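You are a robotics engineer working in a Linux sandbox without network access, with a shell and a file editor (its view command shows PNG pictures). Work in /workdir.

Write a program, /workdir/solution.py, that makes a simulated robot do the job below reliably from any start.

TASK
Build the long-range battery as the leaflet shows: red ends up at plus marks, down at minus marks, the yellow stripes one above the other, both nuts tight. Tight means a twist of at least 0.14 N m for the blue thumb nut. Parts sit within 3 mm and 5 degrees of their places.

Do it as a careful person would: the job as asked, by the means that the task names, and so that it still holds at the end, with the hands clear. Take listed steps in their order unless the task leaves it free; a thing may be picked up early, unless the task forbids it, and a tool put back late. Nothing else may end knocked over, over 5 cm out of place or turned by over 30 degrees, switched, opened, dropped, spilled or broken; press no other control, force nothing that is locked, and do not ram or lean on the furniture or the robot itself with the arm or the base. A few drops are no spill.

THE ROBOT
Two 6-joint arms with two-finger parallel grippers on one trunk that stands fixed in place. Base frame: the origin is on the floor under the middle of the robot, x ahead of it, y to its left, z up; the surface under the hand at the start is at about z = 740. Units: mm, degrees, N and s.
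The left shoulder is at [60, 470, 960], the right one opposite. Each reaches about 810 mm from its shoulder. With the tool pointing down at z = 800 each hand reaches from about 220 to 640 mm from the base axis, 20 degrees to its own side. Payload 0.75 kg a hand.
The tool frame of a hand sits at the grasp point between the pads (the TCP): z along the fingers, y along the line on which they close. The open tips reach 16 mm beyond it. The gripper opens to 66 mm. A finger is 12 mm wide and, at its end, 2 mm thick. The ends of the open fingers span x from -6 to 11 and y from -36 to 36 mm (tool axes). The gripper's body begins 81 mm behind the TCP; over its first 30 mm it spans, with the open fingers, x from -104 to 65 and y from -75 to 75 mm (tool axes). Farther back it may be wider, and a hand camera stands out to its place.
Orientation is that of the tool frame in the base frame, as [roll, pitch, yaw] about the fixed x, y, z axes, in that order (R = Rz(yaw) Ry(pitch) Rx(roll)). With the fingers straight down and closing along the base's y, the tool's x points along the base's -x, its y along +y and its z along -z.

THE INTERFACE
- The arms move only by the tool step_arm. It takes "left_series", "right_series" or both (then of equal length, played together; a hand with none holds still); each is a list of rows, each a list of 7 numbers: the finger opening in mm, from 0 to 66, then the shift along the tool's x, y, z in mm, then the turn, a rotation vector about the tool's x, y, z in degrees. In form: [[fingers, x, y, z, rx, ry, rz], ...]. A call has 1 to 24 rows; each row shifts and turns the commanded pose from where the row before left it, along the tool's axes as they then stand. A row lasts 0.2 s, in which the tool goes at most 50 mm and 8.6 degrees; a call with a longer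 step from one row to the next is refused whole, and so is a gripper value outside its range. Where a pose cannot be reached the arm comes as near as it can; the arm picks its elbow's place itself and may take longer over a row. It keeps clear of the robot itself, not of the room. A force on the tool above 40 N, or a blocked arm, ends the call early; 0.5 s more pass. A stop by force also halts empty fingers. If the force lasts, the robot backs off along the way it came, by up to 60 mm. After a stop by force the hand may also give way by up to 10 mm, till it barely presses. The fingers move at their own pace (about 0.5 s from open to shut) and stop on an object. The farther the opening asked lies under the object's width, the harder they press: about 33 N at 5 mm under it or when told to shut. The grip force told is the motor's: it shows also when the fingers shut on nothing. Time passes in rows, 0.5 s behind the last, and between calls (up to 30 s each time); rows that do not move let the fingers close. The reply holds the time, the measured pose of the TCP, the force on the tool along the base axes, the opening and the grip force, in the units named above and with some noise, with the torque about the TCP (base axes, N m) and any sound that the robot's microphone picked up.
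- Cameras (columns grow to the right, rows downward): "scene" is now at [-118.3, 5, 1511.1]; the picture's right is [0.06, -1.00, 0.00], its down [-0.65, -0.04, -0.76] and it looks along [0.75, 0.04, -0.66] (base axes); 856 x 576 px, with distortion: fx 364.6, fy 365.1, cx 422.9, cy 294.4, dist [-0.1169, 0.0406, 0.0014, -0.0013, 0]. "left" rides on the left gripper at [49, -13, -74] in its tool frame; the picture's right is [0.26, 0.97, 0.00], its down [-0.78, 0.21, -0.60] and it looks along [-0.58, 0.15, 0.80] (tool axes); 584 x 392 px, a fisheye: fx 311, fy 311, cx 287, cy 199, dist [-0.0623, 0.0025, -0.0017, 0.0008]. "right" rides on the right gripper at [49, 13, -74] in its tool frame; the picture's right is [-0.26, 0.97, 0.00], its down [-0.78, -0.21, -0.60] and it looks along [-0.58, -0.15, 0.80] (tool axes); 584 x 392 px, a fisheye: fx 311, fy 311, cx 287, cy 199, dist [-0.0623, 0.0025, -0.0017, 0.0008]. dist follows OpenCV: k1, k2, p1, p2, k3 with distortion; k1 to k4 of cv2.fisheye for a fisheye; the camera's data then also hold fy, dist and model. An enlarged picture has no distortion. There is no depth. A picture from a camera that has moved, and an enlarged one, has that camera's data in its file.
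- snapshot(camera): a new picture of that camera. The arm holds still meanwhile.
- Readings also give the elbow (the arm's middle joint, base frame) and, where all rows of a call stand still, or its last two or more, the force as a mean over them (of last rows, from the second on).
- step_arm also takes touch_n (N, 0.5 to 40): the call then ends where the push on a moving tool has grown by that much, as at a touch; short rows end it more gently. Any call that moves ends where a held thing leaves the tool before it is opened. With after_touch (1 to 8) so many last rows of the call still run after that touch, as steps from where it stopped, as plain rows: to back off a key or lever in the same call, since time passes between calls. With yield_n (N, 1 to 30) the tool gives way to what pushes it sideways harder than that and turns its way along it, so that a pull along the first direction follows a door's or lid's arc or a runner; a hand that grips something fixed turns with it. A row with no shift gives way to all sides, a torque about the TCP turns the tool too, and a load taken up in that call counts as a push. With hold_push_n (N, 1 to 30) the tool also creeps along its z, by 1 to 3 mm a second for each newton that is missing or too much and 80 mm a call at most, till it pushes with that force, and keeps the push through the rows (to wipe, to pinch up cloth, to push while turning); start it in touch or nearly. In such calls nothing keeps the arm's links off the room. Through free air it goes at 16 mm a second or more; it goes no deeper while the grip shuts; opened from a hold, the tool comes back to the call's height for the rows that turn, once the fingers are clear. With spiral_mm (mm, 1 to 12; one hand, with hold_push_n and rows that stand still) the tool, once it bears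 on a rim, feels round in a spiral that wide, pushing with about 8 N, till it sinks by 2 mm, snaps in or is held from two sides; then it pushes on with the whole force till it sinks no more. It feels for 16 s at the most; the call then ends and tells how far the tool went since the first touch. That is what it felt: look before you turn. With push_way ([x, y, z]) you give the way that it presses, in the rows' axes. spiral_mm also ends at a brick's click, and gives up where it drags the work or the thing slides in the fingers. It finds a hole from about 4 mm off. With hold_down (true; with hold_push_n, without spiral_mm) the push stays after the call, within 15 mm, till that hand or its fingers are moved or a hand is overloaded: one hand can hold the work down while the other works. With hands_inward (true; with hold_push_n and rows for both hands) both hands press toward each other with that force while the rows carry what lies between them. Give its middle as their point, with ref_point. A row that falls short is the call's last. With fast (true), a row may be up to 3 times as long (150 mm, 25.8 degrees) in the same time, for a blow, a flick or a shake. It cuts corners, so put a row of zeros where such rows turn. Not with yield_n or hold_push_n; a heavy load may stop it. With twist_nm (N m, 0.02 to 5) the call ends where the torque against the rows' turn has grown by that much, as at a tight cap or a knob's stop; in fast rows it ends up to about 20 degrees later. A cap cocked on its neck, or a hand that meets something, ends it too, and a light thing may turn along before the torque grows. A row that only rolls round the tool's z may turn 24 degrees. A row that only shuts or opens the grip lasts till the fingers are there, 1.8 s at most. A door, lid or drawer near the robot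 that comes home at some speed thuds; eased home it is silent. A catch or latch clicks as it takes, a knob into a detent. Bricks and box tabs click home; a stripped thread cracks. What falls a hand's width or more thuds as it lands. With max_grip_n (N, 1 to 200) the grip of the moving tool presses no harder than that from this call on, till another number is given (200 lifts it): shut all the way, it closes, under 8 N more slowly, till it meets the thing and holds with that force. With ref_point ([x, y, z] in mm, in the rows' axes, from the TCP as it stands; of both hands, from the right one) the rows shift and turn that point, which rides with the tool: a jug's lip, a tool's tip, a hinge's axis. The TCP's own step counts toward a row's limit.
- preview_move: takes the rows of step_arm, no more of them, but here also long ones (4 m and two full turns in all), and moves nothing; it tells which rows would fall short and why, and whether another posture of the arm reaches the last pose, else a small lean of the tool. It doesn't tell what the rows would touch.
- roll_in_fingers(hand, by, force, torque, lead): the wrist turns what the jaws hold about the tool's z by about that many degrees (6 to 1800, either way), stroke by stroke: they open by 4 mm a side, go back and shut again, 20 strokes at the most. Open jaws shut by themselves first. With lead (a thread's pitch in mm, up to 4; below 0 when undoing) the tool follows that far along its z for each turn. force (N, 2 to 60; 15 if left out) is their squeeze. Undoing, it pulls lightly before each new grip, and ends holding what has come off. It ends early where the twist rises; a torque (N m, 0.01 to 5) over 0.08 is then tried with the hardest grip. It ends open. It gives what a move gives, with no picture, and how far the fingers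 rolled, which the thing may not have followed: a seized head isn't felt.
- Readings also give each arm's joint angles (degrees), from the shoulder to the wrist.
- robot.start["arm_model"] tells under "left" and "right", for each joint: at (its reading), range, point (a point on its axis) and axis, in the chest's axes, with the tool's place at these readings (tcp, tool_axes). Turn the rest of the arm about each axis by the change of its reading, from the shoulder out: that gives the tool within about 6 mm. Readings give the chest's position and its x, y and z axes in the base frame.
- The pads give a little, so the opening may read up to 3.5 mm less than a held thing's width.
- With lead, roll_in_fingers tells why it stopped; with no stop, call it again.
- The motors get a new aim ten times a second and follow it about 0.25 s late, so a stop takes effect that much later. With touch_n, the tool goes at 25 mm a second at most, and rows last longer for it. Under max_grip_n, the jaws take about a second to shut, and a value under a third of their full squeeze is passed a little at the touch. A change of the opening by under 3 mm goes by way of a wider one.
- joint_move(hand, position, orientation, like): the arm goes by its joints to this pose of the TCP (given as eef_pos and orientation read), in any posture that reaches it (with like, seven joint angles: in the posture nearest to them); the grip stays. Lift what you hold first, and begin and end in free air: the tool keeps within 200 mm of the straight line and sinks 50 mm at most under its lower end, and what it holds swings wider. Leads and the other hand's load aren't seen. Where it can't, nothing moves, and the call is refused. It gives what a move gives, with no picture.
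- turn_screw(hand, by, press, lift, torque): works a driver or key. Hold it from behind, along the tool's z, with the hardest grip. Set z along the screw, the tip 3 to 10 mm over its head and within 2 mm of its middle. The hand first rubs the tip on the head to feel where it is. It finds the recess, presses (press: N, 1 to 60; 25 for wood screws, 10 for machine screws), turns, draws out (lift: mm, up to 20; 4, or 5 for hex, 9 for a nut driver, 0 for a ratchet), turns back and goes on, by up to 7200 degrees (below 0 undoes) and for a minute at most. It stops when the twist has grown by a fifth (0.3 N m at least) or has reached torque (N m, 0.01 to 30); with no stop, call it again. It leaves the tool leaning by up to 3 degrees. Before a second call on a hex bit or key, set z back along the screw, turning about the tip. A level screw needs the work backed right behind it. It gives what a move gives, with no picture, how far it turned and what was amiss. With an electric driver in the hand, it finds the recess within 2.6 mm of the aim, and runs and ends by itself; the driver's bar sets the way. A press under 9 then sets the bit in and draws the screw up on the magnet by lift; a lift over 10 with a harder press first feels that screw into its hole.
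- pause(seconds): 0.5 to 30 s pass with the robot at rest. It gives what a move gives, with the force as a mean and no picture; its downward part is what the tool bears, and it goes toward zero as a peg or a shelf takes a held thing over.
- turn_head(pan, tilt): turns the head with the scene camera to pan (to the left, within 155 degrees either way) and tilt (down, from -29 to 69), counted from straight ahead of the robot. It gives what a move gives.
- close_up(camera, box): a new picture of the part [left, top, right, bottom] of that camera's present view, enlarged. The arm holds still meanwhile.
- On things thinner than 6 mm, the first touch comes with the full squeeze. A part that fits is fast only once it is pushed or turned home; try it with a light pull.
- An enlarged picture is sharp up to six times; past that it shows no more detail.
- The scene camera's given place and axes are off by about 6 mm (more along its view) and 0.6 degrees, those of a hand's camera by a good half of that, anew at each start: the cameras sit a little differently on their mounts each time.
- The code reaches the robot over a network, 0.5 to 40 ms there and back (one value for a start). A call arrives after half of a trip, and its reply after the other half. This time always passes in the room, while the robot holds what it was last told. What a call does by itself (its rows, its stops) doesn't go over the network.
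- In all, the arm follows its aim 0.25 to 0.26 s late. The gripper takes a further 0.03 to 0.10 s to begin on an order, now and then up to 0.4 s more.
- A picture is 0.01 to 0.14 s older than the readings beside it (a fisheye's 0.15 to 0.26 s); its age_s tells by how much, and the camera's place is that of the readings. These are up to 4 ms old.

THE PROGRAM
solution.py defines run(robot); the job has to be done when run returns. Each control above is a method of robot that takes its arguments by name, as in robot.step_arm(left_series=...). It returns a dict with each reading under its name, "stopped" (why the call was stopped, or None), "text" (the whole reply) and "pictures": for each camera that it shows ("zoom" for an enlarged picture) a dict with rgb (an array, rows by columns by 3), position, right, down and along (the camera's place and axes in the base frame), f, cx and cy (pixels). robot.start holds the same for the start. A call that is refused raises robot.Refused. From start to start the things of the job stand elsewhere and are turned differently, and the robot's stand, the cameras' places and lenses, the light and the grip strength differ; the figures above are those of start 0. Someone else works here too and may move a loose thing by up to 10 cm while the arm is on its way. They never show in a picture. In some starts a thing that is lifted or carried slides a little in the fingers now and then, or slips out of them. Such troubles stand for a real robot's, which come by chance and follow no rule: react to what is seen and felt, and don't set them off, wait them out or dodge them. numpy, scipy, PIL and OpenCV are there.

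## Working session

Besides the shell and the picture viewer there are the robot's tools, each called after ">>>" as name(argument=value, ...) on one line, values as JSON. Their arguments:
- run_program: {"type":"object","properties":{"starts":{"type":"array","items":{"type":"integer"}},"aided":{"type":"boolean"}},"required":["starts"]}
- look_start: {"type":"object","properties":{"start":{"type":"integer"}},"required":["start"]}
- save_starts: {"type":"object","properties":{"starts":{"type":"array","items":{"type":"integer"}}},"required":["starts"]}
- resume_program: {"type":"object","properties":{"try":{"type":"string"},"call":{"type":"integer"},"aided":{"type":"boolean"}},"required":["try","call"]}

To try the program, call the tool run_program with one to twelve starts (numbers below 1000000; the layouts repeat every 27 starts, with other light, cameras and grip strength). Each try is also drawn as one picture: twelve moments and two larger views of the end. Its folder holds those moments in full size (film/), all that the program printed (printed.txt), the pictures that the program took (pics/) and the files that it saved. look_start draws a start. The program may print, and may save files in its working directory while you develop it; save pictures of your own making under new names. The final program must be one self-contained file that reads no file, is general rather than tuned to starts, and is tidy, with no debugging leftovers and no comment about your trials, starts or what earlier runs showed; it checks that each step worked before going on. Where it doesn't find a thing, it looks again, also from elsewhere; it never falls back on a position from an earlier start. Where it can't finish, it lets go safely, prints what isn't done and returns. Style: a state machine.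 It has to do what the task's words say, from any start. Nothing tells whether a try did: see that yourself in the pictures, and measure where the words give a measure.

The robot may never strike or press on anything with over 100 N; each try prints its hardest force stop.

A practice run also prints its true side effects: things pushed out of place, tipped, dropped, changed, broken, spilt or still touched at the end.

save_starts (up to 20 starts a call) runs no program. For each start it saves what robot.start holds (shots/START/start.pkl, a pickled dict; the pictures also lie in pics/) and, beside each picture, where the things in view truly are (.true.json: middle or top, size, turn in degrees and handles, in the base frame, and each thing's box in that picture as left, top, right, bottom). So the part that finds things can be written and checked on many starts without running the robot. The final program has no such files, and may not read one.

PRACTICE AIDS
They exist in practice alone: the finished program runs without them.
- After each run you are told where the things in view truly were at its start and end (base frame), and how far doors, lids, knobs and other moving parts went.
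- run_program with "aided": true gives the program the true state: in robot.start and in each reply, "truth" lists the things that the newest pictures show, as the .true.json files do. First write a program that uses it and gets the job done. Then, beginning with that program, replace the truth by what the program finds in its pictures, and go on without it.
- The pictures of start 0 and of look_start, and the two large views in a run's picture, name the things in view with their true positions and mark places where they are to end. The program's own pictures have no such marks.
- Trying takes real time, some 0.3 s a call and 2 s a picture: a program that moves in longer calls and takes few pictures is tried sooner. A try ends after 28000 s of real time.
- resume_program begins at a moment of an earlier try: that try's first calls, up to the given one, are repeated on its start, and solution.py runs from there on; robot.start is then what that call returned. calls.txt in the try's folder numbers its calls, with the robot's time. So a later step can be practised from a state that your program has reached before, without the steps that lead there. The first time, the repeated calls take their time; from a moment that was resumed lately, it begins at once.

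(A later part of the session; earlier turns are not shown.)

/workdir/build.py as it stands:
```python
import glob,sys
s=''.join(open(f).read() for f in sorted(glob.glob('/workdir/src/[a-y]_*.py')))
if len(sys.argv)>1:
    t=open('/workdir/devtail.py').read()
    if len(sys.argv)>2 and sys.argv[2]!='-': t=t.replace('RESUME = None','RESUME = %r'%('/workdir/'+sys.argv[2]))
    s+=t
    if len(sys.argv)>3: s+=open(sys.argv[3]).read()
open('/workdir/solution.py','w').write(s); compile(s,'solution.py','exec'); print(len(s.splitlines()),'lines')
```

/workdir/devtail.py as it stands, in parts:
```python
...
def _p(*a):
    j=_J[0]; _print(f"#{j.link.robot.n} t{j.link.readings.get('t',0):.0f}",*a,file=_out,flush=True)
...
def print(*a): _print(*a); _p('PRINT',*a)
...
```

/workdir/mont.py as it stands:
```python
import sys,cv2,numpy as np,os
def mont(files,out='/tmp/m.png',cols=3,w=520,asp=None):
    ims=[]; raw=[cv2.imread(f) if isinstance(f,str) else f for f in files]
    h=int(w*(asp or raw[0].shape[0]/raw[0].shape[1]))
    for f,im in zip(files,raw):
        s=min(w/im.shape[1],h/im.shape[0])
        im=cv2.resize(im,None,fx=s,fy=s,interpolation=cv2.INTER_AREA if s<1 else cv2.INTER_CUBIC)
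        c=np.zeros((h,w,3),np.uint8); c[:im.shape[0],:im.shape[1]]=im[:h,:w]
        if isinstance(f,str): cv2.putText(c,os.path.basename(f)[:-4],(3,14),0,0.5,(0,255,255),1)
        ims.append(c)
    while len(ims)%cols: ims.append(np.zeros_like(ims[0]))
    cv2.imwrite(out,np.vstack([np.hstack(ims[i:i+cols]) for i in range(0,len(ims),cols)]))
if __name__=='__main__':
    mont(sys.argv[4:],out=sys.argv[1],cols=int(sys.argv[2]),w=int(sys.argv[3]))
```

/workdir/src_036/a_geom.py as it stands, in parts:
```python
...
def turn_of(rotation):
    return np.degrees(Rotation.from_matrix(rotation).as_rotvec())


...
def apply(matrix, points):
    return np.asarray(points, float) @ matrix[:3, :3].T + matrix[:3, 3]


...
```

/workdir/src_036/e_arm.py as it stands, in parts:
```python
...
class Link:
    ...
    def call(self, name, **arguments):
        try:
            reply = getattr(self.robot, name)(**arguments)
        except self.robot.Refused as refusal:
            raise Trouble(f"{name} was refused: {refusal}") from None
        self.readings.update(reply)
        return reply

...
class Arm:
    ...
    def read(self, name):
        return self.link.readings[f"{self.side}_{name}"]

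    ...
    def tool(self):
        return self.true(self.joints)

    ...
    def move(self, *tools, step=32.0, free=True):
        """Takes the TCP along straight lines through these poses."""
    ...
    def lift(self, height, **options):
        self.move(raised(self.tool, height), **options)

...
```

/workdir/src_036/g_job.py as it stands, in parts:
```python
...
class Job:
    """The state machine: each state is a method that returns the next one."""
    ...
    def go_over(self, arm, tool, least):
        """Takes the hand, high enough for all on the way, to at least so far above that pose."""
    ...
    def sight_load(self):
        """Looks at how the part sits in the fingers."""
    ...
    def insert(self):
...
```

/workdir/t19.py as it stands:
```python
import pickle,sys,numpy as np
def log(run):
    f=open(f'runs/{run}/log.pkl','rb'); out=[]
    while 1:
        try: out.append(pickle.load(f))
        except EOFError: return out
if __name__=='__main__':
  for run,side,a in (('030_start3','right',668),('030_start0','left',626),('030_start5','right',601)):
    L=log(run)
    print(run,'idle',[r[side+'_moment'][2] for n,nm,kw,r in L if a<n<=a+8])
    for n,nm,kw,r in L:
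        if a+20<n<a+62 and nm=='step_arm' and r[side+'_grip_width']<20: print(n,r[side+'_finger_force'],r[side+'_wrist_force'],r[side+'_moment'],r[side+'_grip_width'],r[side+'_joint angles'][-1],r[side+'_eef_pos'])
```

```bash
cd /workdir; cut -c1-260 runs/037_start2/dev.txt | head -60; ls runs/037_start2 runs/037_start2/film
```

```text
#0 t0 STATE prepare left
#4 t5   mount True [ 49.9 -14.5 -80. ]
#8 t9   mount True [ 53.2  13.9 -73.9]
#10 t10 STATE survey left
#12 t10   holder [562.6  13.7] 21 [('rack', 479, 189), ('rack', 506, -178), ('lid', 432, 452), ('red-d', 478, 145), ('red-d', 528, -215), ('red-d', 485, -142), ('red-u', 722, 276), ('red-u', 459, -303), ('red-u', 402, 28), ('nut', 535, -78), ('nut', 605, -305)
#12 t10 STATE choose left
#12 t10   move holder left c63 [562.6  13.7 740. ] [-44.  63.  48.  -8.  40.  15.] -> [310. -10. 740.] [-49.  60.  54. -26.  81. 124.] None
#12 t10 STATE calibrate left
#17 t25  see calibrate q0.90 n435 s55 [550.6  16.3 737.3] d [-12.1   2.6  -2.7] [ 0.3  3.1 -0.6]
#17 t25   cal [-0.2  0.1 -0.1  3.2 -1.7 -1.6 -5.5 -6.7 -0.5  0.1 -0. ]
#20 t30  see calibrate q0.94 n418 s15 [562.3  14.8 738.1] d [-0.3  1.1 -1.9] [0.7 0.5 0. ]
#20 t30   cal [-1.2  0.3 -0.4  3.9 -1.4 -2.9 -0.1  0.6 -1.7 -0.  -0. ]
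#23 t37  see calibrate q0.96 n397 s15 [562.6  13.2 740. ] d [-0.  -0.4 -0. ] [-0.2 -0.1 -0. ]
#23 t37   cal [-1.4  0.3 -0.4  3.9 -1.5 -3.2  1.4  1.9 -0.3  0.1 -0. ]
#26 t44 STATE choose left
#26 t44   move holder left c62 [562.6  13.7 740. ] [-43.  63.  48. -11.  42.  18.] -> [310. -10. 740.] [-48.  60.  54. -30.  82. 127.] None
#26 t44 STATE fetch left
#30 t56  see sight_holder q0.86 n459 s30 [563.   13.7 740.1] d [0.3 0.1 0.1] [-0.   0.1  0. ]
#33 t59  see sight_holder q0.94 n567 s10 [562.7  13.6 739.9] d [-0.3 -0.2 -0.2] [-0.  -0.1  0. ]
#35 t62   grip 3.9 at [513.8   6.5 815. ]
#36 t64 STATE carry left
#38 t69 STATE set_down left
#40 t73 PRINT set_down: something lies under the holder
#40 t73 STATE recover left
#41 t75 STATE carry left
#43 t80 STATE set_down left
#45 t83 PRINT set_down: something lies under the holder
#45 t83 STATE recover left
#46 t85 STATE carry left
#48 t90 STATE set_down left
#50 t94 PRINT set_down: something lies under the holder
#50 t94 STATE recover left
#51 t96 STATE carry left
#53 t101 STATE set_down left
#55 t104 PRINT set_down: something lies under the holder
#55 t104 STATE recover left
#56 t107 STATE carry left
#58 t112 STATE set_down left
#60 t115 PRINT set_down: something lies under the holder
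#60 t115 STATE recover left
#61 t117 STATE carry left
#63 t122 STATE set_down left
#65 t126 PRINT set_down: something lies under the holder
#65 t126 STATE recover left
#66 t128 STATE carry left
#68 t133 STATE set_down left
#70 t136 PRINT set_down: something lies under the holder
#70 t136 STATE recover left
#71 t139 STATE carry left
#73 t144 STATE set_down left
#75 t147 PRINT set_down: something lies under the holder
#75 t147 STATE recover left
#76 t150 STATE carry left
#78 t155 STATE set_down left
#80 t158 PRINT set_down: something lies under the holder
#80 t158 STATE recover left
#81 t160 STATE carry left
#83 t165 STATE set_down left
#85 t169 PRINT set_down: something lies under the holder
#85 t169 STATE recover left
runs/037_start2:
calls.txt
dev.txt
film
film.png
log.pkl
o017_calibrate.jpg
o020_calibrate.jpg
o023_calibrate.jpg
o030_sight_holder.jpg
o033_sight_holder.jpg
pics
printed.txt
s0000_prepare.pkl
s0010_survey.pkl
s0012_calibrate.pkl
s0012_choose.pkl
s0026_choose.pkl
s0026_fetch.pkl
s0036_carry.pkl
s0038_set_down.pkl
s0040_recover.pkl
s0041_carry.pkl
s0043_set_down.pkl
s0045_recover.pkl
s0046_carry.pkl
s0048_set_down.pkl
s0050_recover.pkl
s0051_carry.pkl
s0053_set_down.pkl
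s0055_recover.pkl
s0056_carry.pkl
s0058_set_down.pkl
s0060_recover.pkl
s0061_carry.pkl
s0063_set_down.pkl
s0065_recover.pkl
s0066_carry.pkl
s0068_set_down.pkl
s0070_recover.pkl
s0071_carry.pkl
s0073_set_down.pkl
s0075_recover.pkl
s0076_carry.pkl
s0078_set_down.pkl
s0080_recover.pkl
s0081_carry.pkl
s0083_set_down.pkl
s0085_recover.pkl
s0086_carry.pkl
s0088_set_down.pkl
s0090_recover.pkl
s0091_carry.pkl
s0093_set_down.pkl
s0095_give_up.pkl
s0095_recover.pkl
s0096_carry.pkl
s0098_set_down.pkl
solution.py

runs/037_start2/film:
00_0s.png
01_23s.png
02_36s.png
03_61s.png
04_75s.png
05_90s.png
06_101s.png
07_122s.png
08_136s.png
09_164s.png
10_186s.png
11_215s.png
```

View /workdir/runs/037_start2/film.png

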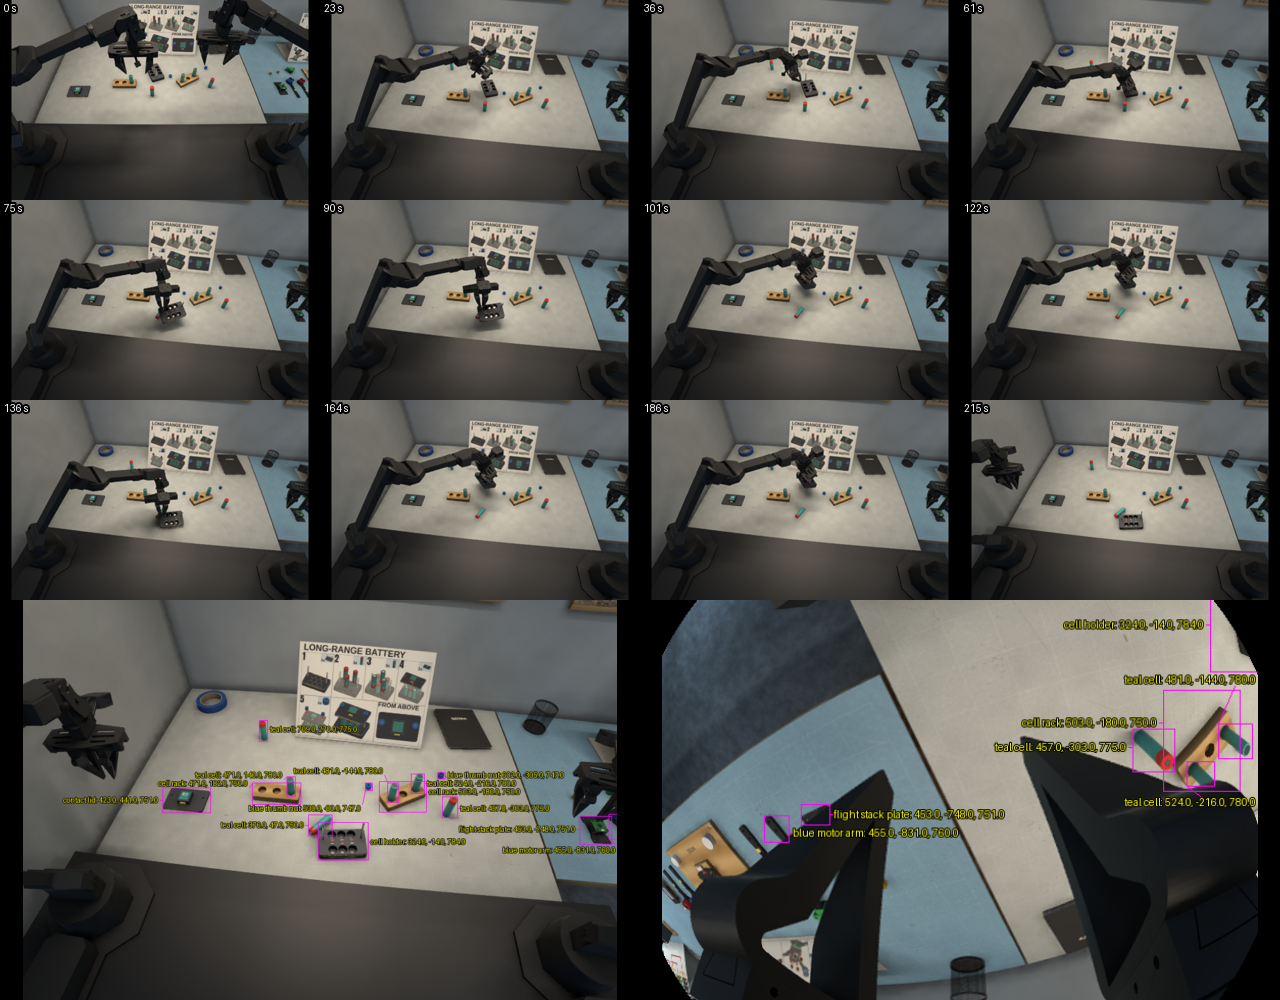

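```bash
cd /workdir; python3 - <<'E'
import cv2,numpy as np
ims=[cv2.imread(f'runs/037_start2/film/{n}.png') for n in ('03_61s','04_75s','05_90s','06_101s')]
print(ims[0].shape)
ims=[cv2.resize(i[130:400,300:600],None,fx=2,fy=2) for i in ims]
cv2.imwrite('/tmp/m.png',np.vstack([np.hstack(ims[:2]),np.hstack(ims[2:])]))
E
python3 - <<'E'
import sys; sys.path.insert(0,'/workdir')
import os; os.chdir('/workdir')
from t19 import log
for n,nm,kw,r in log('037_start2'):
    if 33<n<46: print(n,nm,r['left_eef_pos'],r['left_orientation'],r['left_wrist_force'],r['left_moment'],r['left_grip_width'],r['left_finger_force'])
E
grep -H "move holder" runs/03[07]*/dev.txt | cut -c1-220
```

```text
(400, 640, 3)
34 step_arm [513.5, 12.2, 816.2] [-177.2, 28.6, 126.9] [1.2, -0.6, 1.2] [0.03, 0.12, 0.02] 26.1 0.1
35 step_arm [513.3, 12.3, 815.4] [-177.3, 28.5, 126.8] [-2.7, 2.8, 3.2] [-0.05, -0.04, -0.03] 3.9 33.8
36 step_arm [510.6, 13.4, 833.8] [-177.0, 27.7, 126.5] [0.5, -0.1, -5.1] [-0.06, 0.0, -0.03] 3.9 33.2
37 step_arm [317.7, 40.0, 899.4] [178.0, 33.6, 13.4] [5.5, -6.3, -2.1] [0.13, -0.12, 0.07] 4.3 33.0
38 joint_move [317.5, 40.2, 899.4] [178.0, 33.6, 13.2] [-1.0, 1.9, -2.5] [0.13, -0.05, 0.04] 4.3 32.7
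39 step_arm [316.5, 36.0, 844.0] [177.1, 33.7, 13.0] [-0.6, -0.3, 6.2] [0.31, -0.03, 0.03] 4.3 32.9
40 step_arm [312.1, 30.2, 835.9] [176.1, 34.0, 12.4] [-1.6, -0.7, 17.6] [0.52, 0.06, 0.03] 4.3 32.9
41 step_arm [310.9, 32.6, 891.8] [176.8, 34.3, 12.4] [-0.4, 2.0, -4.6] [-0.02, 0.03, -0.01] 3.9 33.4
42 step_arm [513.1, 13.9, 889.3] [-177.3, 28.2, 126.3] [-5.3, 5.3, -2.1] [-0.01, 0.14, -0.06] 3.9 32.8
43 joint_move [513.4, 13.6, 889.8] [-177.3, 28.4, 126.4] [-0.9, 1.1, -2.2] [-0.07, 0.04, -0.02] 3.9 32.6
44 step_arm [513.4, 14.1, 826.7] [-177.2, 28.2, 126.9] [-0.7, 0.8, -0.1] [-0.02, 0.15, 0.0] 3.9 33.1
45 step_arm [517.0, 12.2, 825.6] [-177.4, 29.4, 127.1] [-8.0, 7.8, 13.2] [0.27, 0.32, -0.03] 3.9 32.5
runs/030_start0/dev.txt:#12 t10   move holder left c89 [564.9   6.5 740. ] [-44.  68.  42. -13.  36.  21.] -> [310. 130. 740.] [-41.  53.  72. -15.  89. 159.] None
runs/030_start0/dev.txt:#23 t39   move holder left c88 [564.9   6.5 740. ] [-45.  66.  45. -15.  33.  23.] -> [310. 130. 740.] [-41.  51.  74. -18.  86. 160.] None
runs/030_start0/dev.txt:#39 t69   move holder left c100 [545.1  -0.5 740. ] [-49.  67.  40.  -0.  42.  -2.] -> [310. 130. 740.] [-70.  40.  94.  39.  42. -98.] None
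runs/030_start1/dev.txt:#12 t9   move holder left c81 [552.3  19.2 740. ] [-44.  65.  43.  -7.  51.  19.] -> [350. 130. 740.] [-37.  49.  73. -14.  76. 148.] None
runs/030_start1/dev.txt:#23 t39   move holder left c78 [552.3  19.2 740. ] [-41.  61.  51. -16.  50.  41.] -> [350. 130. 740.] [-38.  47.  77. -10.  75. 161.] None
runs/030_start3/dev.txt:#12 t10   move holder left c64 [556.4  37.  740. ] [-40.  63.  46.   9.  50. -24.] -> [300.  20. 740.] [-63.  37.  95.  23.  31. -52.] None
runs/030_start3/dev.txt:#24 t42   move holder left c64 [556.4  37.  740. ] [-41.  64.  44.  14.  56. -41.] -> [300.  20. 740.] [-65.  38.  93.  27.  39. -70.] None
runs/030_start5/dev.txt:#12 t10   move holder left c39 [396.9 121.3 740. ] [-51.  42.  82.   0.  55.  30.] -> [310. -50. 740.] [-61.  57.  54.  -0.  68. 119.] None
runs/030_start5/dev.txt:#24 t43   move holder left c43 [396.9 121.3 740. ] [-52.  45.  79.   4.  58.  32.] -> [310. -40. 740.] [-61.  60.  49.   4.  72. 137.] None
runs/037_start1/dev.txt:#12 t9   move holder left c81 [552.5  19.1 740. ] [-44.  65.  43.  -7.  51.  19.] -> [350. 130. 740.] [-37.  49.  73. -14.  76. 148.] None
runs/037_start1/dev.txt:#26 t42   move holder left c78 [552.5  19.1 740. ] [-41.  61.  51. -16.  50.  41.] -> [350. 130. 740.] [-38.  47.  77. -10.  75. 161.] None
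runs/037_start2/dev.txt:#12 t10   move holder left c63 [562.6  13.7 740. ] [-44.  63.  48.  -8.  40.  15.] -> [310. -10. 740.] [-49.  60.  54. -26.  81. 124.] None
runs/037_start2/dev.txt:#26 t44   move holder left c62 [562.6  13.7 740. ] [-43.  63.  48. -11.  42.  18.] -> [310. -10. 740.] [-48.  60.  54. -30.  82. 127.] None
runs/037_start3/dev.txt:#12 t10   move holder left c65 [556.3  36.9 740. ] [-40.  63.  46.   9.  50. -23.] -> [300.  20. 740.] [-63.  37.  95.  23.  31. -52.] None
runs/037_start3/dev.txt:#27 t44   move holder left c64 [556.3  36.9 740. ] [-41.  64.  44.  14.  56. -41.] -> [300.  20. 740.] [-65.  38.  93.  27.  39. -70.] None
runs/037_start4/dev.txt:#12 t10   move holder left c51 [591.3  98.3 740. ] [-36.  63.  47.  16.  54. -44.] -> [330.  10. 740.] [-59.  42.  86.  19.  34. -43.] None
runs/037_start4/dev.txt:#27 t45   move holder left c51 [591.3  98.3 740. ] [-37.  64.  45.  18.  57. -49.] -> [340.  20. 740.] [-56.  43.  84.   9.  33. -20.] None
```

View /tmp/m.png

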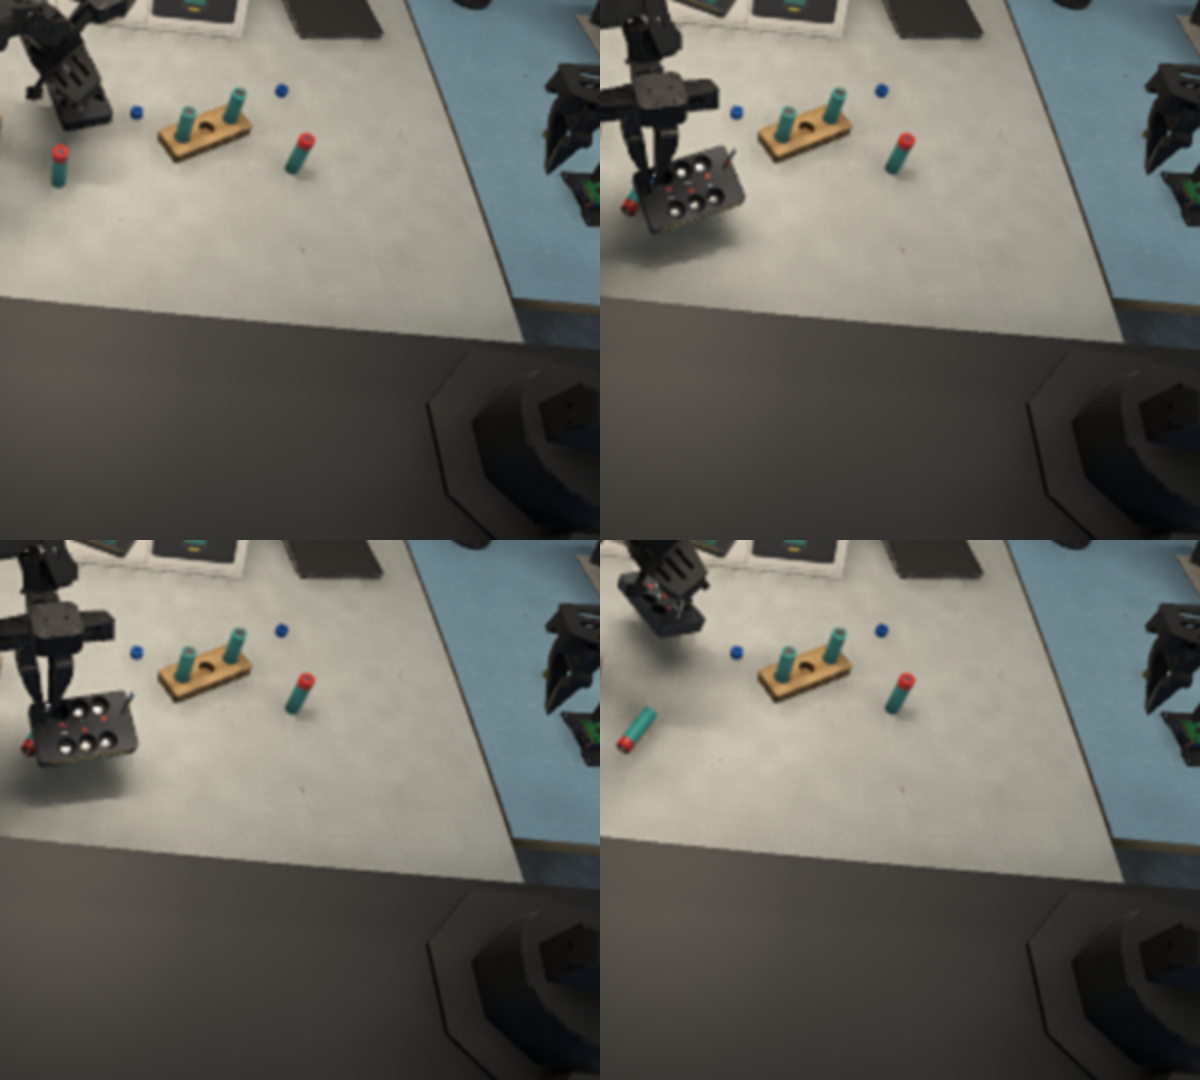

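```bash
cd /workdir; cat > x5.py <<'E'
def _truth(job,tag,cam='scene',box=[300,150,600,400]):
    r=job.link.call('close_up',camera=cam,box=box)
    th=r['truth']; th=th['things'] if isinstance(th,dict) and 'things' in th else th
    if isinstance(th,dict): th=[t for v in th.values() for t in (v['things'] if isinstance(v,dict) else v)]
    _p(tag,[{k:v for k,v in t.items() if k in('centre','yaw','tilt')} for t in th if t['name']=='cell holder'], 'expected',None if job.held is None else apply(job.arm.tool@job.held,(0,0,44)),'g',job.arm.read('grip_width'))
def _carry(s):
    _truth(s,'before')
    s.arm.lift(28,step=7,free=False); _truth(s,'lift'); h=s.held; s.sight_load(); _p('held',(inv(h)@s.held)[:3,3],turn_of((inv(h)@s.held)[:3,:3]));_truth(s,'lift'); s.held=h
    s.arm.lift(50,step=7,free=False); _truth(s,'lift'); h=s.held; s.sight_load(); _p('held',(inv(h)@s.held)[:3,3],turn_of((inv(h)@s.held)[:3,:3]));_truth(s,'lift'); s.held=h
    s.go_over(s.arm,s.move.target@inv(s.held),80); _truth(s,'over');  s.sight_load(); _p('held',(inv(h)@s.held)[:3,3],turn_of((inv(h)@s.held)[:3,:3]));_truth(s,'over')
Job.carry=_carry
E
python3 build.py dev runs/037_start2/s0036_carry.pkl x5.py
```

```text
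1808 lines
```

>>> resume_program(try="037_start2", call=36, aided=true)

```text
start 2: the program ran to its end; ended at 78 s after 18 calls; force stops 0; side effects: lr holder is still touched; picture: runs/038_start2/film.png
truly, at the start (base frame, mm): cell holder middle [557.0, 11.0, 784.0], turned 21.0 degrees; teal cell middle [457.0, -303.0, 775.0], turned 72.0 degrees; teal cell middle [524.0, -216.0, 780.0], turned -59.0 degrees; teal cell middle [709.0, 270.0, 775.0], turned -4.0 degrees; teal cell middle [481.0, -144.0, 780.0], turned -59.0 degrees; teal cell middle [398.0, 24.0, 775.0], turned -122.0 degrees; teal cell middle [471.0, 140.0, 780.0], turned -90.0 degrees; contact lid middle [423.0, 441.0, 751.0], turned -90.0 degrees; blue thumb nut middle [530.0, -80.0, 747.0], turned 113.0 degrees; blue thumb nut middle [602.0, -305.0, 747.0], turned -91.0 degrees; cell rack middle [471.0, 182.0, 750.0], turned -90.0 degrees; cell rack middle [503.0, -180.0, 750.0], turned -59.0 degrees
truly, at the end (base frame, mm): cell holder middle [303.0, -13.0, 858.0], turned -90.0 degrees; teal cell middle [457.0, -303.0, 775.0], turned 72.0 degrees; teal cell middle [524.0, -216.0, 780.0], turned -59.0 degrees; teal cell middle [709.0, 270.0, 775.0], turned -4.0 degrees; teal cell middle [481.0, -144.0, 780.0], turned -59.0 degrees; teal cell middle [363.0, 37.0, 751.0], turned -111.0 degrees; teal cell middle [471.0, 140.0, 780.0], turned -90.0 degrees; contact lid middle [423.0, 441.0, 751.0], turned -90.0 degrees; blue thumb nut middle [530.0, -80.0, 747.0], turned 113.0 degrees; blue thumb nut middle [602.0, -305.0, 747.0], turned -91.0 degrees; cell rack middle [471.0, 182.0, 750.0], turned -90.0 degrees; cell rack middle [503.0, -180.0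, 750.0], turned -59.0 degrees; flight stack plate middle [453.0, -748.0, 751.0], turned -87.0 degrees; blue motor arm middle [455.0, -831.0, 760.0], turned 4.0 degrees
```

```bash
cd /workdir; cut -c1-260 runs/038_start2/dev.txt; python3 mont.py /tmp/m.png 3 500 runs/038_start2/o*.jpg runs/038_start2/film/0[4-9]*.png runs/038_start2/film/1*.png
```

```text
#2 t65 before [{'centre': [555.0, 12.0, 802.0], 'yaw': 20.0, 'tilt': 1}] expected [560.3  15.1 802.2] g 3.9
#4 t66 lift [{'centre': [553.0, 14.0, 819.0], 'yaw': 20.0, 'tilt': 2}] expected [558.   16.3 819.6] g 3.9
#6 t68  see sight_load q0.90 n689 s6 [558.4  17.1 776.3] d [1.1 0.  0.1] [-0.1  0.2 -0.3]
#6 t68 held [ 1.  -0.3  0.2] [-0.1  0.2 -0.3]
#7 t68 lift [{'centre': [553.0, 14.0, 820.0], 'yaw': 20.0, 'tilt': 1}] expected [559.3  16.4 820.3] g 3.9
#9 t70 lift [{'centre': [552.0, 15.0, 859.0], 'yaw': 20.0, 'tilt': 3}] expected [556.9  18.2 859.6] g 4.3
#11 t71  see sight_load q0.95 n687 s6 [557.2  19.5 816.9] d [ 1.1 -0.   0. ] [-0.2  0.2 -0.3]
#11 t71 held [ 1.  -0.4  0.1] [-0.2  0.2 -0.3]
#12 t71 lift [{'centre': [553.0, 15.0, 860.0], 'yaw': 20.0, 'tilt': 3}] expected [558.7  18.3 860.8] g 4.3
#15 t77 over [{'centre': [303.0, -13.0, 858.0], 'yaw': -90.0, 'tilt': 1}] expected [308.9  -7.7 859. ] g 4.3
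#17 t78  see sight_load q0.91 n690 s6 [308.3  -8.1 815.1] d [-0.3 -0.9 -0. ] [-0.2  0.3 -0.4]
#17 t78 held [ 0.9 -0.3 -0. ] [-0.2  0.3 -0.4]
#18 t78 over [{'centre': [303.0, -13.0, 858.0], 'yaw': -90.0, 'tilt': 1}] expected [308.8  -8.9 859.1] g 4.3
```

View /tmp/m.png

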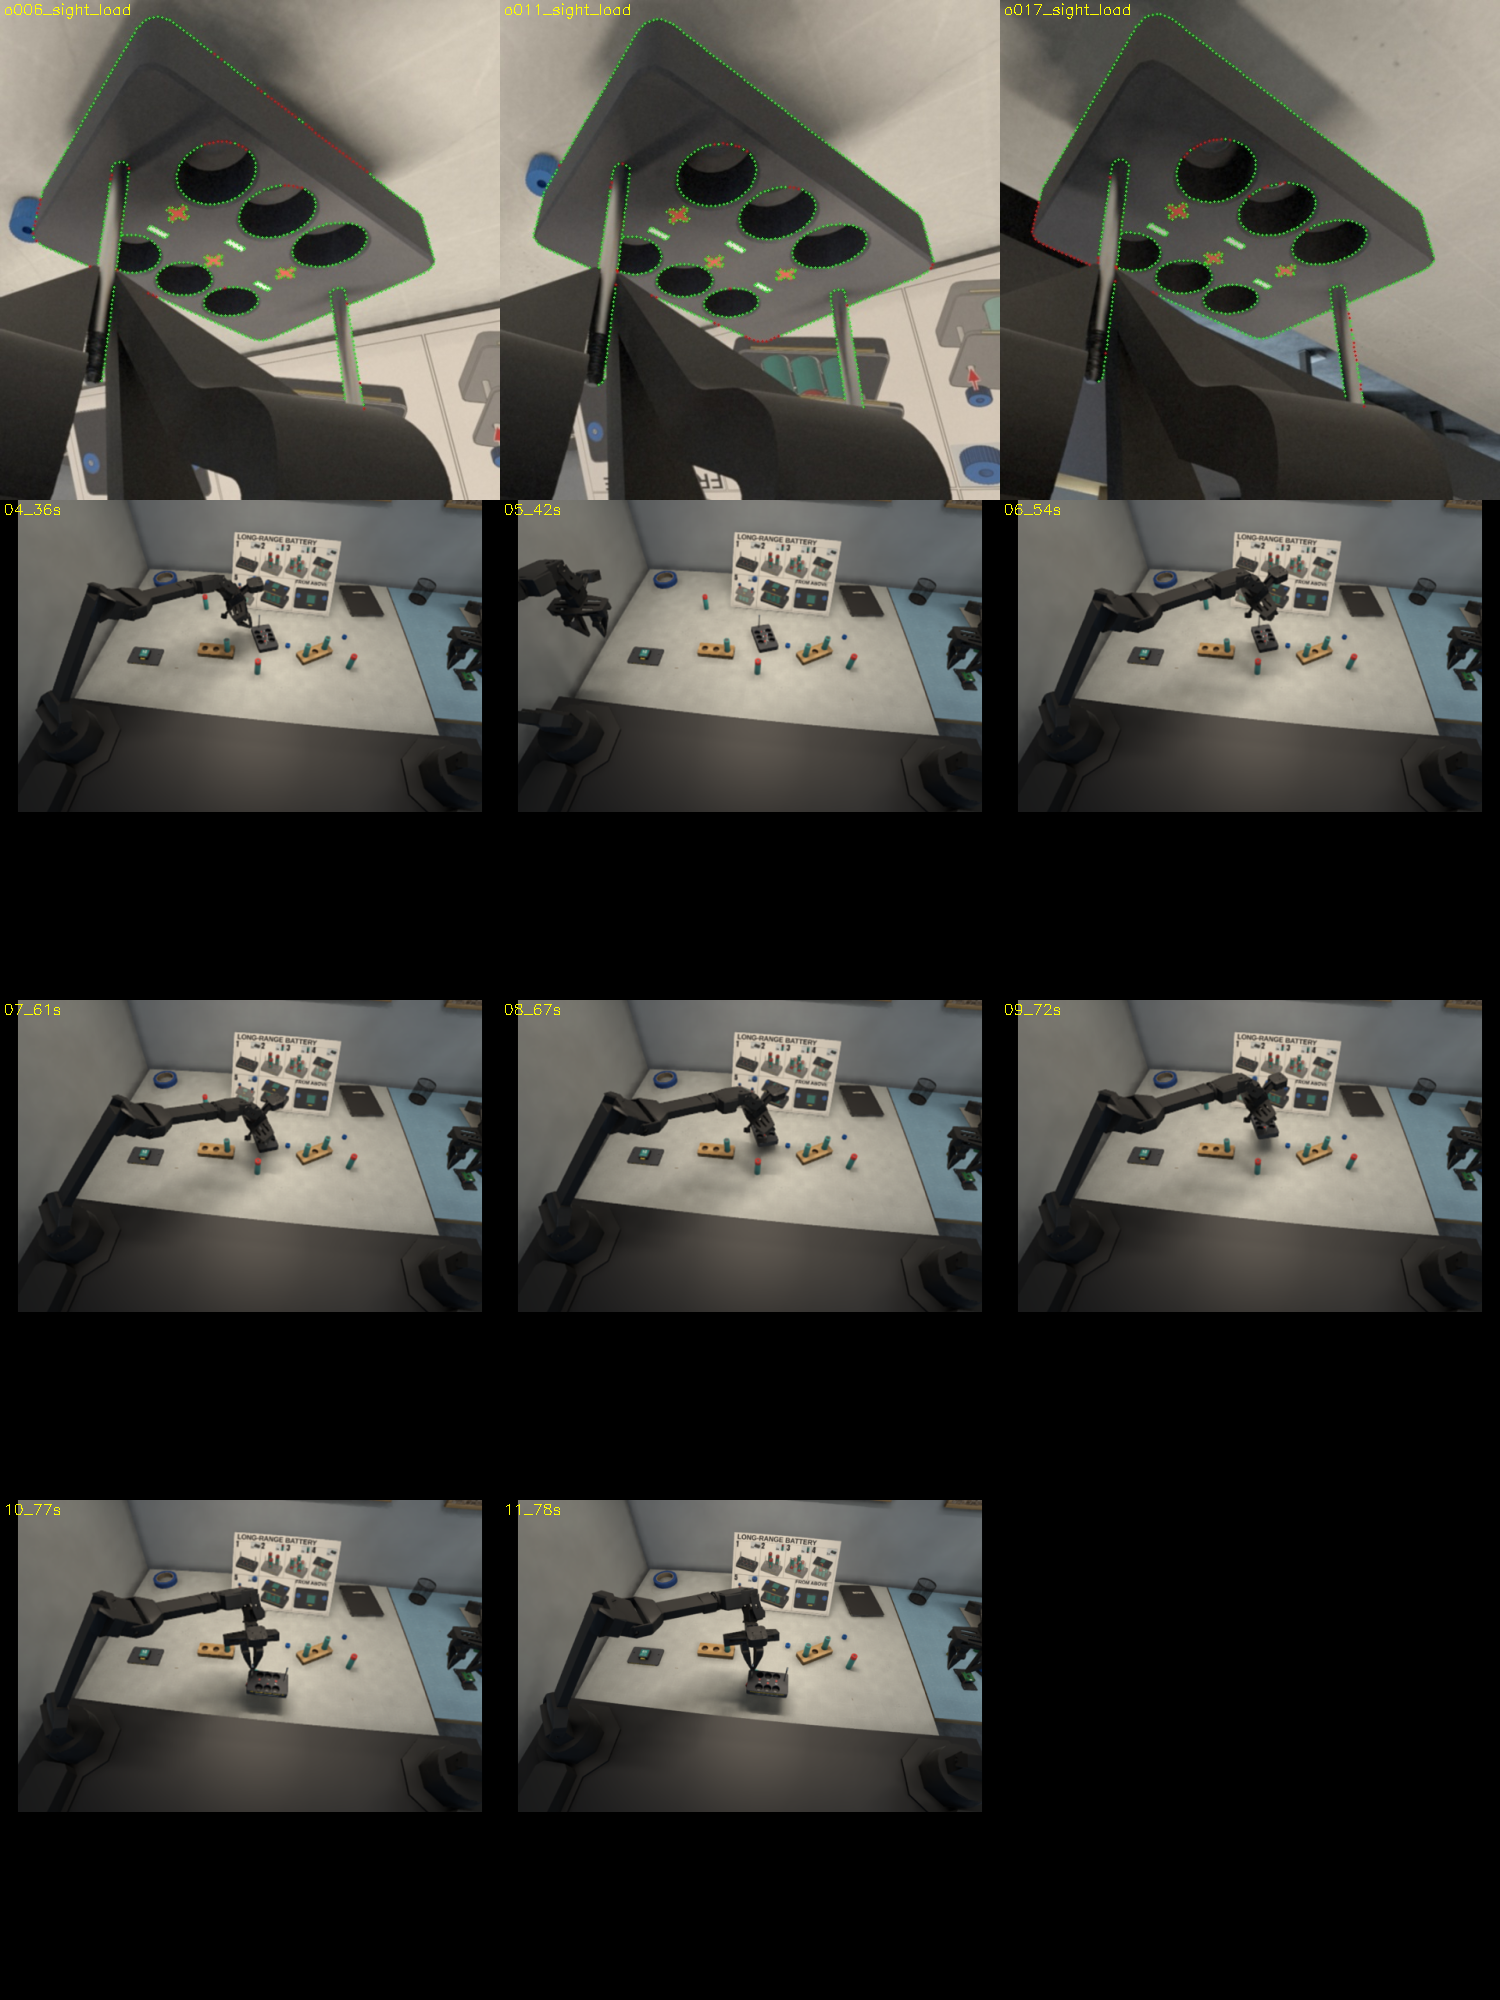

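```bash
cd /workdir; grep -n -B14 -A12 "PRINT tighten" runs/037_start1/dev.txt | cut -c1-200; grep -n -B8 -A14 "PRINT fetch" runs/037_start4/dev.txt | cut -c1-260; grep -h "  holder \[" runs/037_start[134]/dev.txt | grep -v miss | cut -c1-250
```

```text
343-#667 t969  see sight_holder q0.90 n480 s4 [332.3 147.2 739.9] d [-0.7  0.6  0.3] [-0.   0.2 -1.4]
344-#672 t974  see sight_holder q0.74 n413 s4 [330.  147.2 739.6] d [-2.3  0.  -0.2] [ 0.2 -0.1 -2.4]
345-#672 t974    miss [-0.8  1.8  0.1] trim [-0.24, -0.81, 0.63] holder [330.  147.2] -121.1
346-#677 t979  see sight_holder q0.82 n391 s4 [330.1 147.3 739.4] d [ 0.   0.1 -0.3] [ 0.2 -0.1 -0.1]
347-#677 t979    miss [ 0.3 -1.6  0.3] trim [-0.35, -0.88, 0.77] holder [330.1 147.3] -121.2
348-#678 t981   grip 17.4 at [311.1 103.4 841.9]
349-#679 t982   twist 0.16 g 17.4
350-#681 t982  see sight_holder q0.79 n542 s4 [327.7 147.  739.5] d [-2.3 -0.3  0.2] [-0.4  0.1 -2. ]
351-#682 t984   twist 0.18 g 17.4
352-#684 t985  see sight_holder q0.76 n381 s4 [325.9 148.  739.5] d [-1.8  1.1 -0. ] [ 0.  -0.  -2.3]
353-#685 t987   twist 0.05 g 16.8
354-#687 t988  see sight_holder q0.44 n499 s4 [324.8 151.  740.8] d [-1.1  3.   1.2] [-0.2  0.1 -2.2]
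355-#689 t989  see sight_holder q0.91 n515 s25 [323.8 153.1 739.8] d [-1.  2. -1.] [ 0.3  0.2 -2.9]
356-#690 t989 !! step_arm stopped in row 1 (left hand): the held thing left the tool; the commanded pose is now the  
357:#690 t991 PRINT tighten: stopped in row 1 (left hand): the held thing left the tool; the commanded pose is now the measured one
358-#690 t991 STATE recover left
359-#692 t995 STATE survey left
360-#696 t999   holder [313.1 156.5] -139 [('rack', 363, -53), ('rack', 496, 184)]
361-#696 t999 STATE choose left
362-#696 t999 STATE reach_nut left
363-#701 t1009  see sight_holder q0.81 n351 s25 [313.6 156.5 739.4] d [ 0.5 -0.  -0.6] [ 0.2  0.  -0.2]
364-#702 t1011 STATE tighten left
365-#703 t1012   twist 0.06 g 33.9
366-#704 t1013   twist 0.07 g 33.9
367-#705 t1013   twist 0.1 g 33.9
368-#706 t1014   twist 0.08 g 33.9
369-#707 t1015   twist 0.05 g 33.9
203-#440 t575 PRINT lid built in
204-#440 t575 STATE survey left
205-#444 t581   holder [342.   23.7] -121 [('rack', 380, 208), ('rack', 458, -58), ('nut', 367, -277), ('nut', 631, -100)]
206-#444 t581 STATE choose left
207-#444 t581   move nut right c1 [ 367.2 -277.   740. ] [ 29.  36. 110.   6.  34.   2.] -> [324.4 -23.2 820.9] [  58.   48.   67.    6.   65. -163.] [49.  9.]
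208-#444 t581 STATE fetch right
209-#448 t588  see sight q0.93 n82 s30 [ 366.4 -277.   739.7] d [-0.8  0.1 -0.3] [0.1 0.1 0. ]
210-#451 t590  see sight q0.00 n117 s12 [ 363.5 -266.6  739.4] d [-2.9 10.4 -0.3] [0. 0. 0.]
211:#451 t590 PRINT fetch: the nut is not where it was
212-#451 t590 STATE recover right
213-#452 t593 STATE survey right
214-#456 t597   holder [342.   23.7] -121 [('rack', 458, -58), ('rack', 380, 208), ('nut', 279, -238), ('nut', 631, -100)]
215-#456 t597 STATE choose right
216-#456 t597   move nut right c2 [ 278.7 -237.6  740. ] [ 44.  31. 120.   6.  29. -13.] -> [324.4 -23.2 820.9] [ 58.  48.  66.   6.  65. -88.] [49.  9.]
217-#456 t597 STATE fetch right
218-#460 t603  see sight q0.91 n81 s30 [ 278.6 -237.2  739.9] d [-0.1  0.3 -0.1] [ 0.1  0.1 -0. ]
219-#463 t606  see sight q0.97 n123 s12 [ 278.6 -237.1  740.3] d [-0.   0.1  0.5] [-0. -0. -0.]
220-#465 t610   grip 17.8 at [ 277.3 -237.1  757.1]
221-#466 t611 STATE carry right
222-#470 t617  see sight_load q0.90 n160 s6 [323.5 -24.6 859.6] d [-1.  -0.5 -0.7] [-0.5  0.9  0. ]
223-#470 t617 STATE insert right
224-#472 t618  see sight_holder q0.71 n344 s25 [342.4  24.  739.8] d [ 0.4  0.3 -0.2] [-0.1 -0.2 -0.1]
225-#476 t622  see sight_holder q0.77 n399 s0 [342.5  24.  739.9] d [0.1 0.  0.2] [-0.   0.1  0.1]
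#12 t9   holder [552.5  19.1] 16 [('rack', 497, 183), ('rack', 363, -54), ('lid', 616, 469), ('red-d', 487, 144), ('red-d', 381, -92), ('red-d', 346, -17), ('red-u', 341, -199), ('red-u', 372, 276), ('red-u', 601, 122), ('nut', 563, -218), ('nut', 64
#49 t87   holder [348.  131.9] -106 [('rack', 497, 183), ('rack', 363, -54), ('lid', 616, 469), ('red-d', 487, 143), ('red-d', 381, -92), ('red-d', 346, -17), ('red-u', 341, -200), ('red-u', 372, 275), ('red-u', 601, 122), ('nut', 563, -218), ('nut',
#105 t165   holder [346.8 133.2] -107 [('rack', 497, 183), ('rack', 363, -54), ('lid', 616, 469), ('red-d', 487, 144), ('red-d', 381, -92), ('red-d', 346, -17), ('red-u', 341, -199), ('red-u', 601, 122), ('nut', 563, -218), ('nut', 641, -90)]
#145 t215   holder [345.3 135.1] -105 [('rack', 497, 183), ('rack', 363, -54), ('lid', 616, 469), ('red-d', 487, 144), ('red-d', 381, -92), ('red-d', 346, -17), ('red-u', 341, -199), ('nut', 563, -218), ('nut', 641, -90)]
#246 t344   holder [345.7 135.7] -105 [('rack', 497, 183), ('rack', 363, -54), ('lid', 616, 469), ('red-d', 487, 144), ('red-d', 381, -92), ('red-d', 346, -17), ('nut', 563, -218), ('nut', 641, -90)]
#287 t394   holder [345.6 135.7] -105 [('rack', 496, 184), ('rack', 363, -54), ('lid', 616, 469), ('red-d', 381, -92), ('red-d', 346, -17), ('nut', 563, -218), ('nut', 641, -90)]
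#329 t445   holder [345.6 135.7] -105 [('rack', 496, 184), ('rack', 363, -53), ('lid', 616, 469), ('red-d', 380, -90), ('nut', 641, -90), ('nut', 563, -218)]
#366 t494   holder [345.5 135.7] -105 [('rack', 363, -53), ('rack', 496, 184), ('lid', 616, 469), ('nut', 563, -218), ('nut', 641, -90)]
#417 t555   holder [345.5 135.2] -105 [('rack', 363, -53), ('rack', 496, 184), ('nut', 563, -218), ('nut', 641, -90)]
#441 t592   holder [345.6 135.3] -105 [('rack', 363, -53), ('rack', 496, 184), ('nut', 563, -218), ('nut', 451, 52)]
#516 t745   holder [344.2 139.4] -104 [('rack', 363, -53), ('rack', 496, 184), ('nut', 563, -218)]
#540 t781   holder [344.2 139.4] -104 [('rack', 363, -53), ('rack', 496, 184), ('nut', 452, 51)]
#696 t999   holder [313.1 156.5] -139 [('rack', 363, -53), ('rack', 496, 184)]
#880 t1184   holder [310.3 156.6] -163 [('rack', 363, -53), ('rack', 496, 184)]
#12 t10   holder [556.3  36.9] -81 [('rack', 521, 297), ('rack', 386, -91), ('lid', 703, 362), ('red-d', 530, 256), ('red-d', 370, -130), ('red-d', 402, -52), ('red-u', 407, 244), ('red-u', 514, 153), ('red-u', 354, -289), ('nut', 479, -275), ('nut',
#48 t82   holder [296.2  21.9] -91 [('rack', 521, 297), ('rack', 386, -91), ('lid', 703, 362), ('red-d', 530, 256), ('red-d', 370, -130), ('red-d', 402, -52), ('red-u', 407, 244), ('red-u', 514, 153), ('red-u', 354, -289), ('nut', 479, -275), ('nut',
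#97 t155   holder [296.6  21.6] -91 [('rack', 521, 297), ('rack', 386, -91), ('lid', 703, 362), ('red-d', 530, 256), ('red-d', 370, -130), ('red-d', 402, -52), ('red-u', 407, 245), ('red-u', 514, 153), ('nut', 479, -275), ('nut', 616, -160)]
#145 t221   holder [296.4  21.4] -91 [('rack', 521, 297), ('rack', 386, -91), ('lid', 703, 362), ('red-d', 530, 256), ('red-d', 370, -130), ('red-d', 402, -52), ('red-u', 514, 153), ('nut', 479, -275), ('nut', 616, -160)]
#186 t270   holder [296.4  21.5] -91 [('rack', 521, 297), ('rack', 386, -91), ('lid', 703, 362), ('red-d', 530, 256), ('red-d', 370, -130), ('red-d', 402, -52), ('nut', 479, -275), ('nut', 616, -160)]
#221 t312   holder [296.4  21.5] -91 [('rack', 521, 297), ('rack', 385, -93), ('lid', 703, 362), ('red-d', 530, 256), ('red-d', 401, -53), ('nut', 479, -275), ('nut', 616, -160)]
#266 t364   holder [296.5  21.6] -91 [('rack', 384, -94), ('rack', 521, 297), ('lid', 703, 362), ('red-d', 530, 256), ('nut', 479, -275), ('nut', 616, -160)]
#309 t416   holder [296.5  21.6] -91 [('rack', 520, 297), ('rack', 384, -94), ('lid', 703, 362), ('nut', 479, -275), ('nut', 616, -160)]
#342 t462   holder [296.7  21.8] -91 [('rack', 520, 297), ('rack', 384, -94), ('nut', 479, -275), ('nut', 616, -160)]
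#428 t620   holder [296.3  13.8] -91 [('rack', 520, 297), ('rack', 384, -94), ('nut', 616, -160)]
#452 t657   holder [296.3  13.8] -91 [('rack', 520, 297), ('rack', 384, -94), ('nut', 454, 50)]
#803 t1093   holder [287.7  24. ] -126 [('rack', 384, -94), ('rack', 520, 297)]
#12 t10   holder [591.3  98.3] -74 [('rack', 380, 208), ('rack', 460, -56), ('lid', 580, 367), ('red-d', 358, 171), ('red-d', 442, -95), ('red-d', 478, -19), ('red-u', 463, 556), ('red-u', 386, -196), ('red-u', 482, 133), ('nut', 367, -277), ('nut', 
#48 t82   holder [342.1  23.2] -121 [('rack', 380, 208), ('rack', 460, -56), ('lid', 580, 367), ('red-d', 358, 171), ('red-d', 442, -95), ('red-d', 478, -19), ('red-u', 463, 556), ('red-u', 386, -196), ('red-u', 481, 133), ('nut', 366, -276), ('nut',
#105 t168   holder [342.1  23.1] -121 [('rack', 380, 208), ('rack', 460, -56), ('lid', 580, 367), ('red-d', 358, 171), ('red-d', 442, -95), ('red-d', 478, -19), ('red-u', 386, -196), ('red-u', 481, 133), ('nut', 367, -277), ('nut', 631, -100)]
#163 t249   holder [341.9  23.5] -121 [('rack', 380, 208), ('rack', 460, -56), ('lid', 580, 367), ('red-d', 358, 171), ('red-d', 442, -95), ('red-d', 478, -19), ('red-u', 386, -196), ('nut', 367, -277), ('nut', 631, -100)]
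#210 t305   holder [341.9  23.6] -121 [('rack', 380, 208), ('rack', 460, -56), ('lid', 580, 367), ('red-d', 358, 171), ('red-d', 442, -95), ('red-d', 478, -19), ('nut', 367, -277), ('nut', 631, -100)]
#317 t425   holder [342.   23.8] -121 [('rack', 380, 208), ('rack', 459, -58), ('lid', 580, 367), ('red-d', 358, 171), ('red-d', 477, -20), ('nut', 366, -277), ('nut', 631, -100)]
#351 t468   holder [342.   23.7] -121 [('rack', 380, 208), ('rack', 459, -58), ('lid', 580, 367), ('red-d', 477, -20), ('nut', 367, -277), ('nut', 630, -100)]
#404 t530   holder [342.   23.7] -121 [('rack', 458, -58), ('rack', 380, 208), ('lid', 580, 367), ('nut', 367, -277), ('nut', 630, -100)]
#444 t581   holder [342.   23.7] -121 [('rack', 380, 208), ('rack', 458, -58), ('nut', 367, -277), ('nut', 631, -100)]
#456 t597   holder [342.   23.7] -121 [('rack', 458, -58), ('rack', 380, 208), ('nut', 279, -238), ('nut', 631, -100)]
#550 t761   holder [337.   17.3] -123 [('rack', 380, 208), ('rack', 458, -58), ('nut', 630, -100)]
#575 t803   holder [337.1  17.3] -123 [('rack', 380, 208), ('rack', 458, -58), ('nut', 302, 202)]
#922 t1238   holder [338.6   7. ] -156 [('rack', 380, 208), ('rack', 458, -58)]
```

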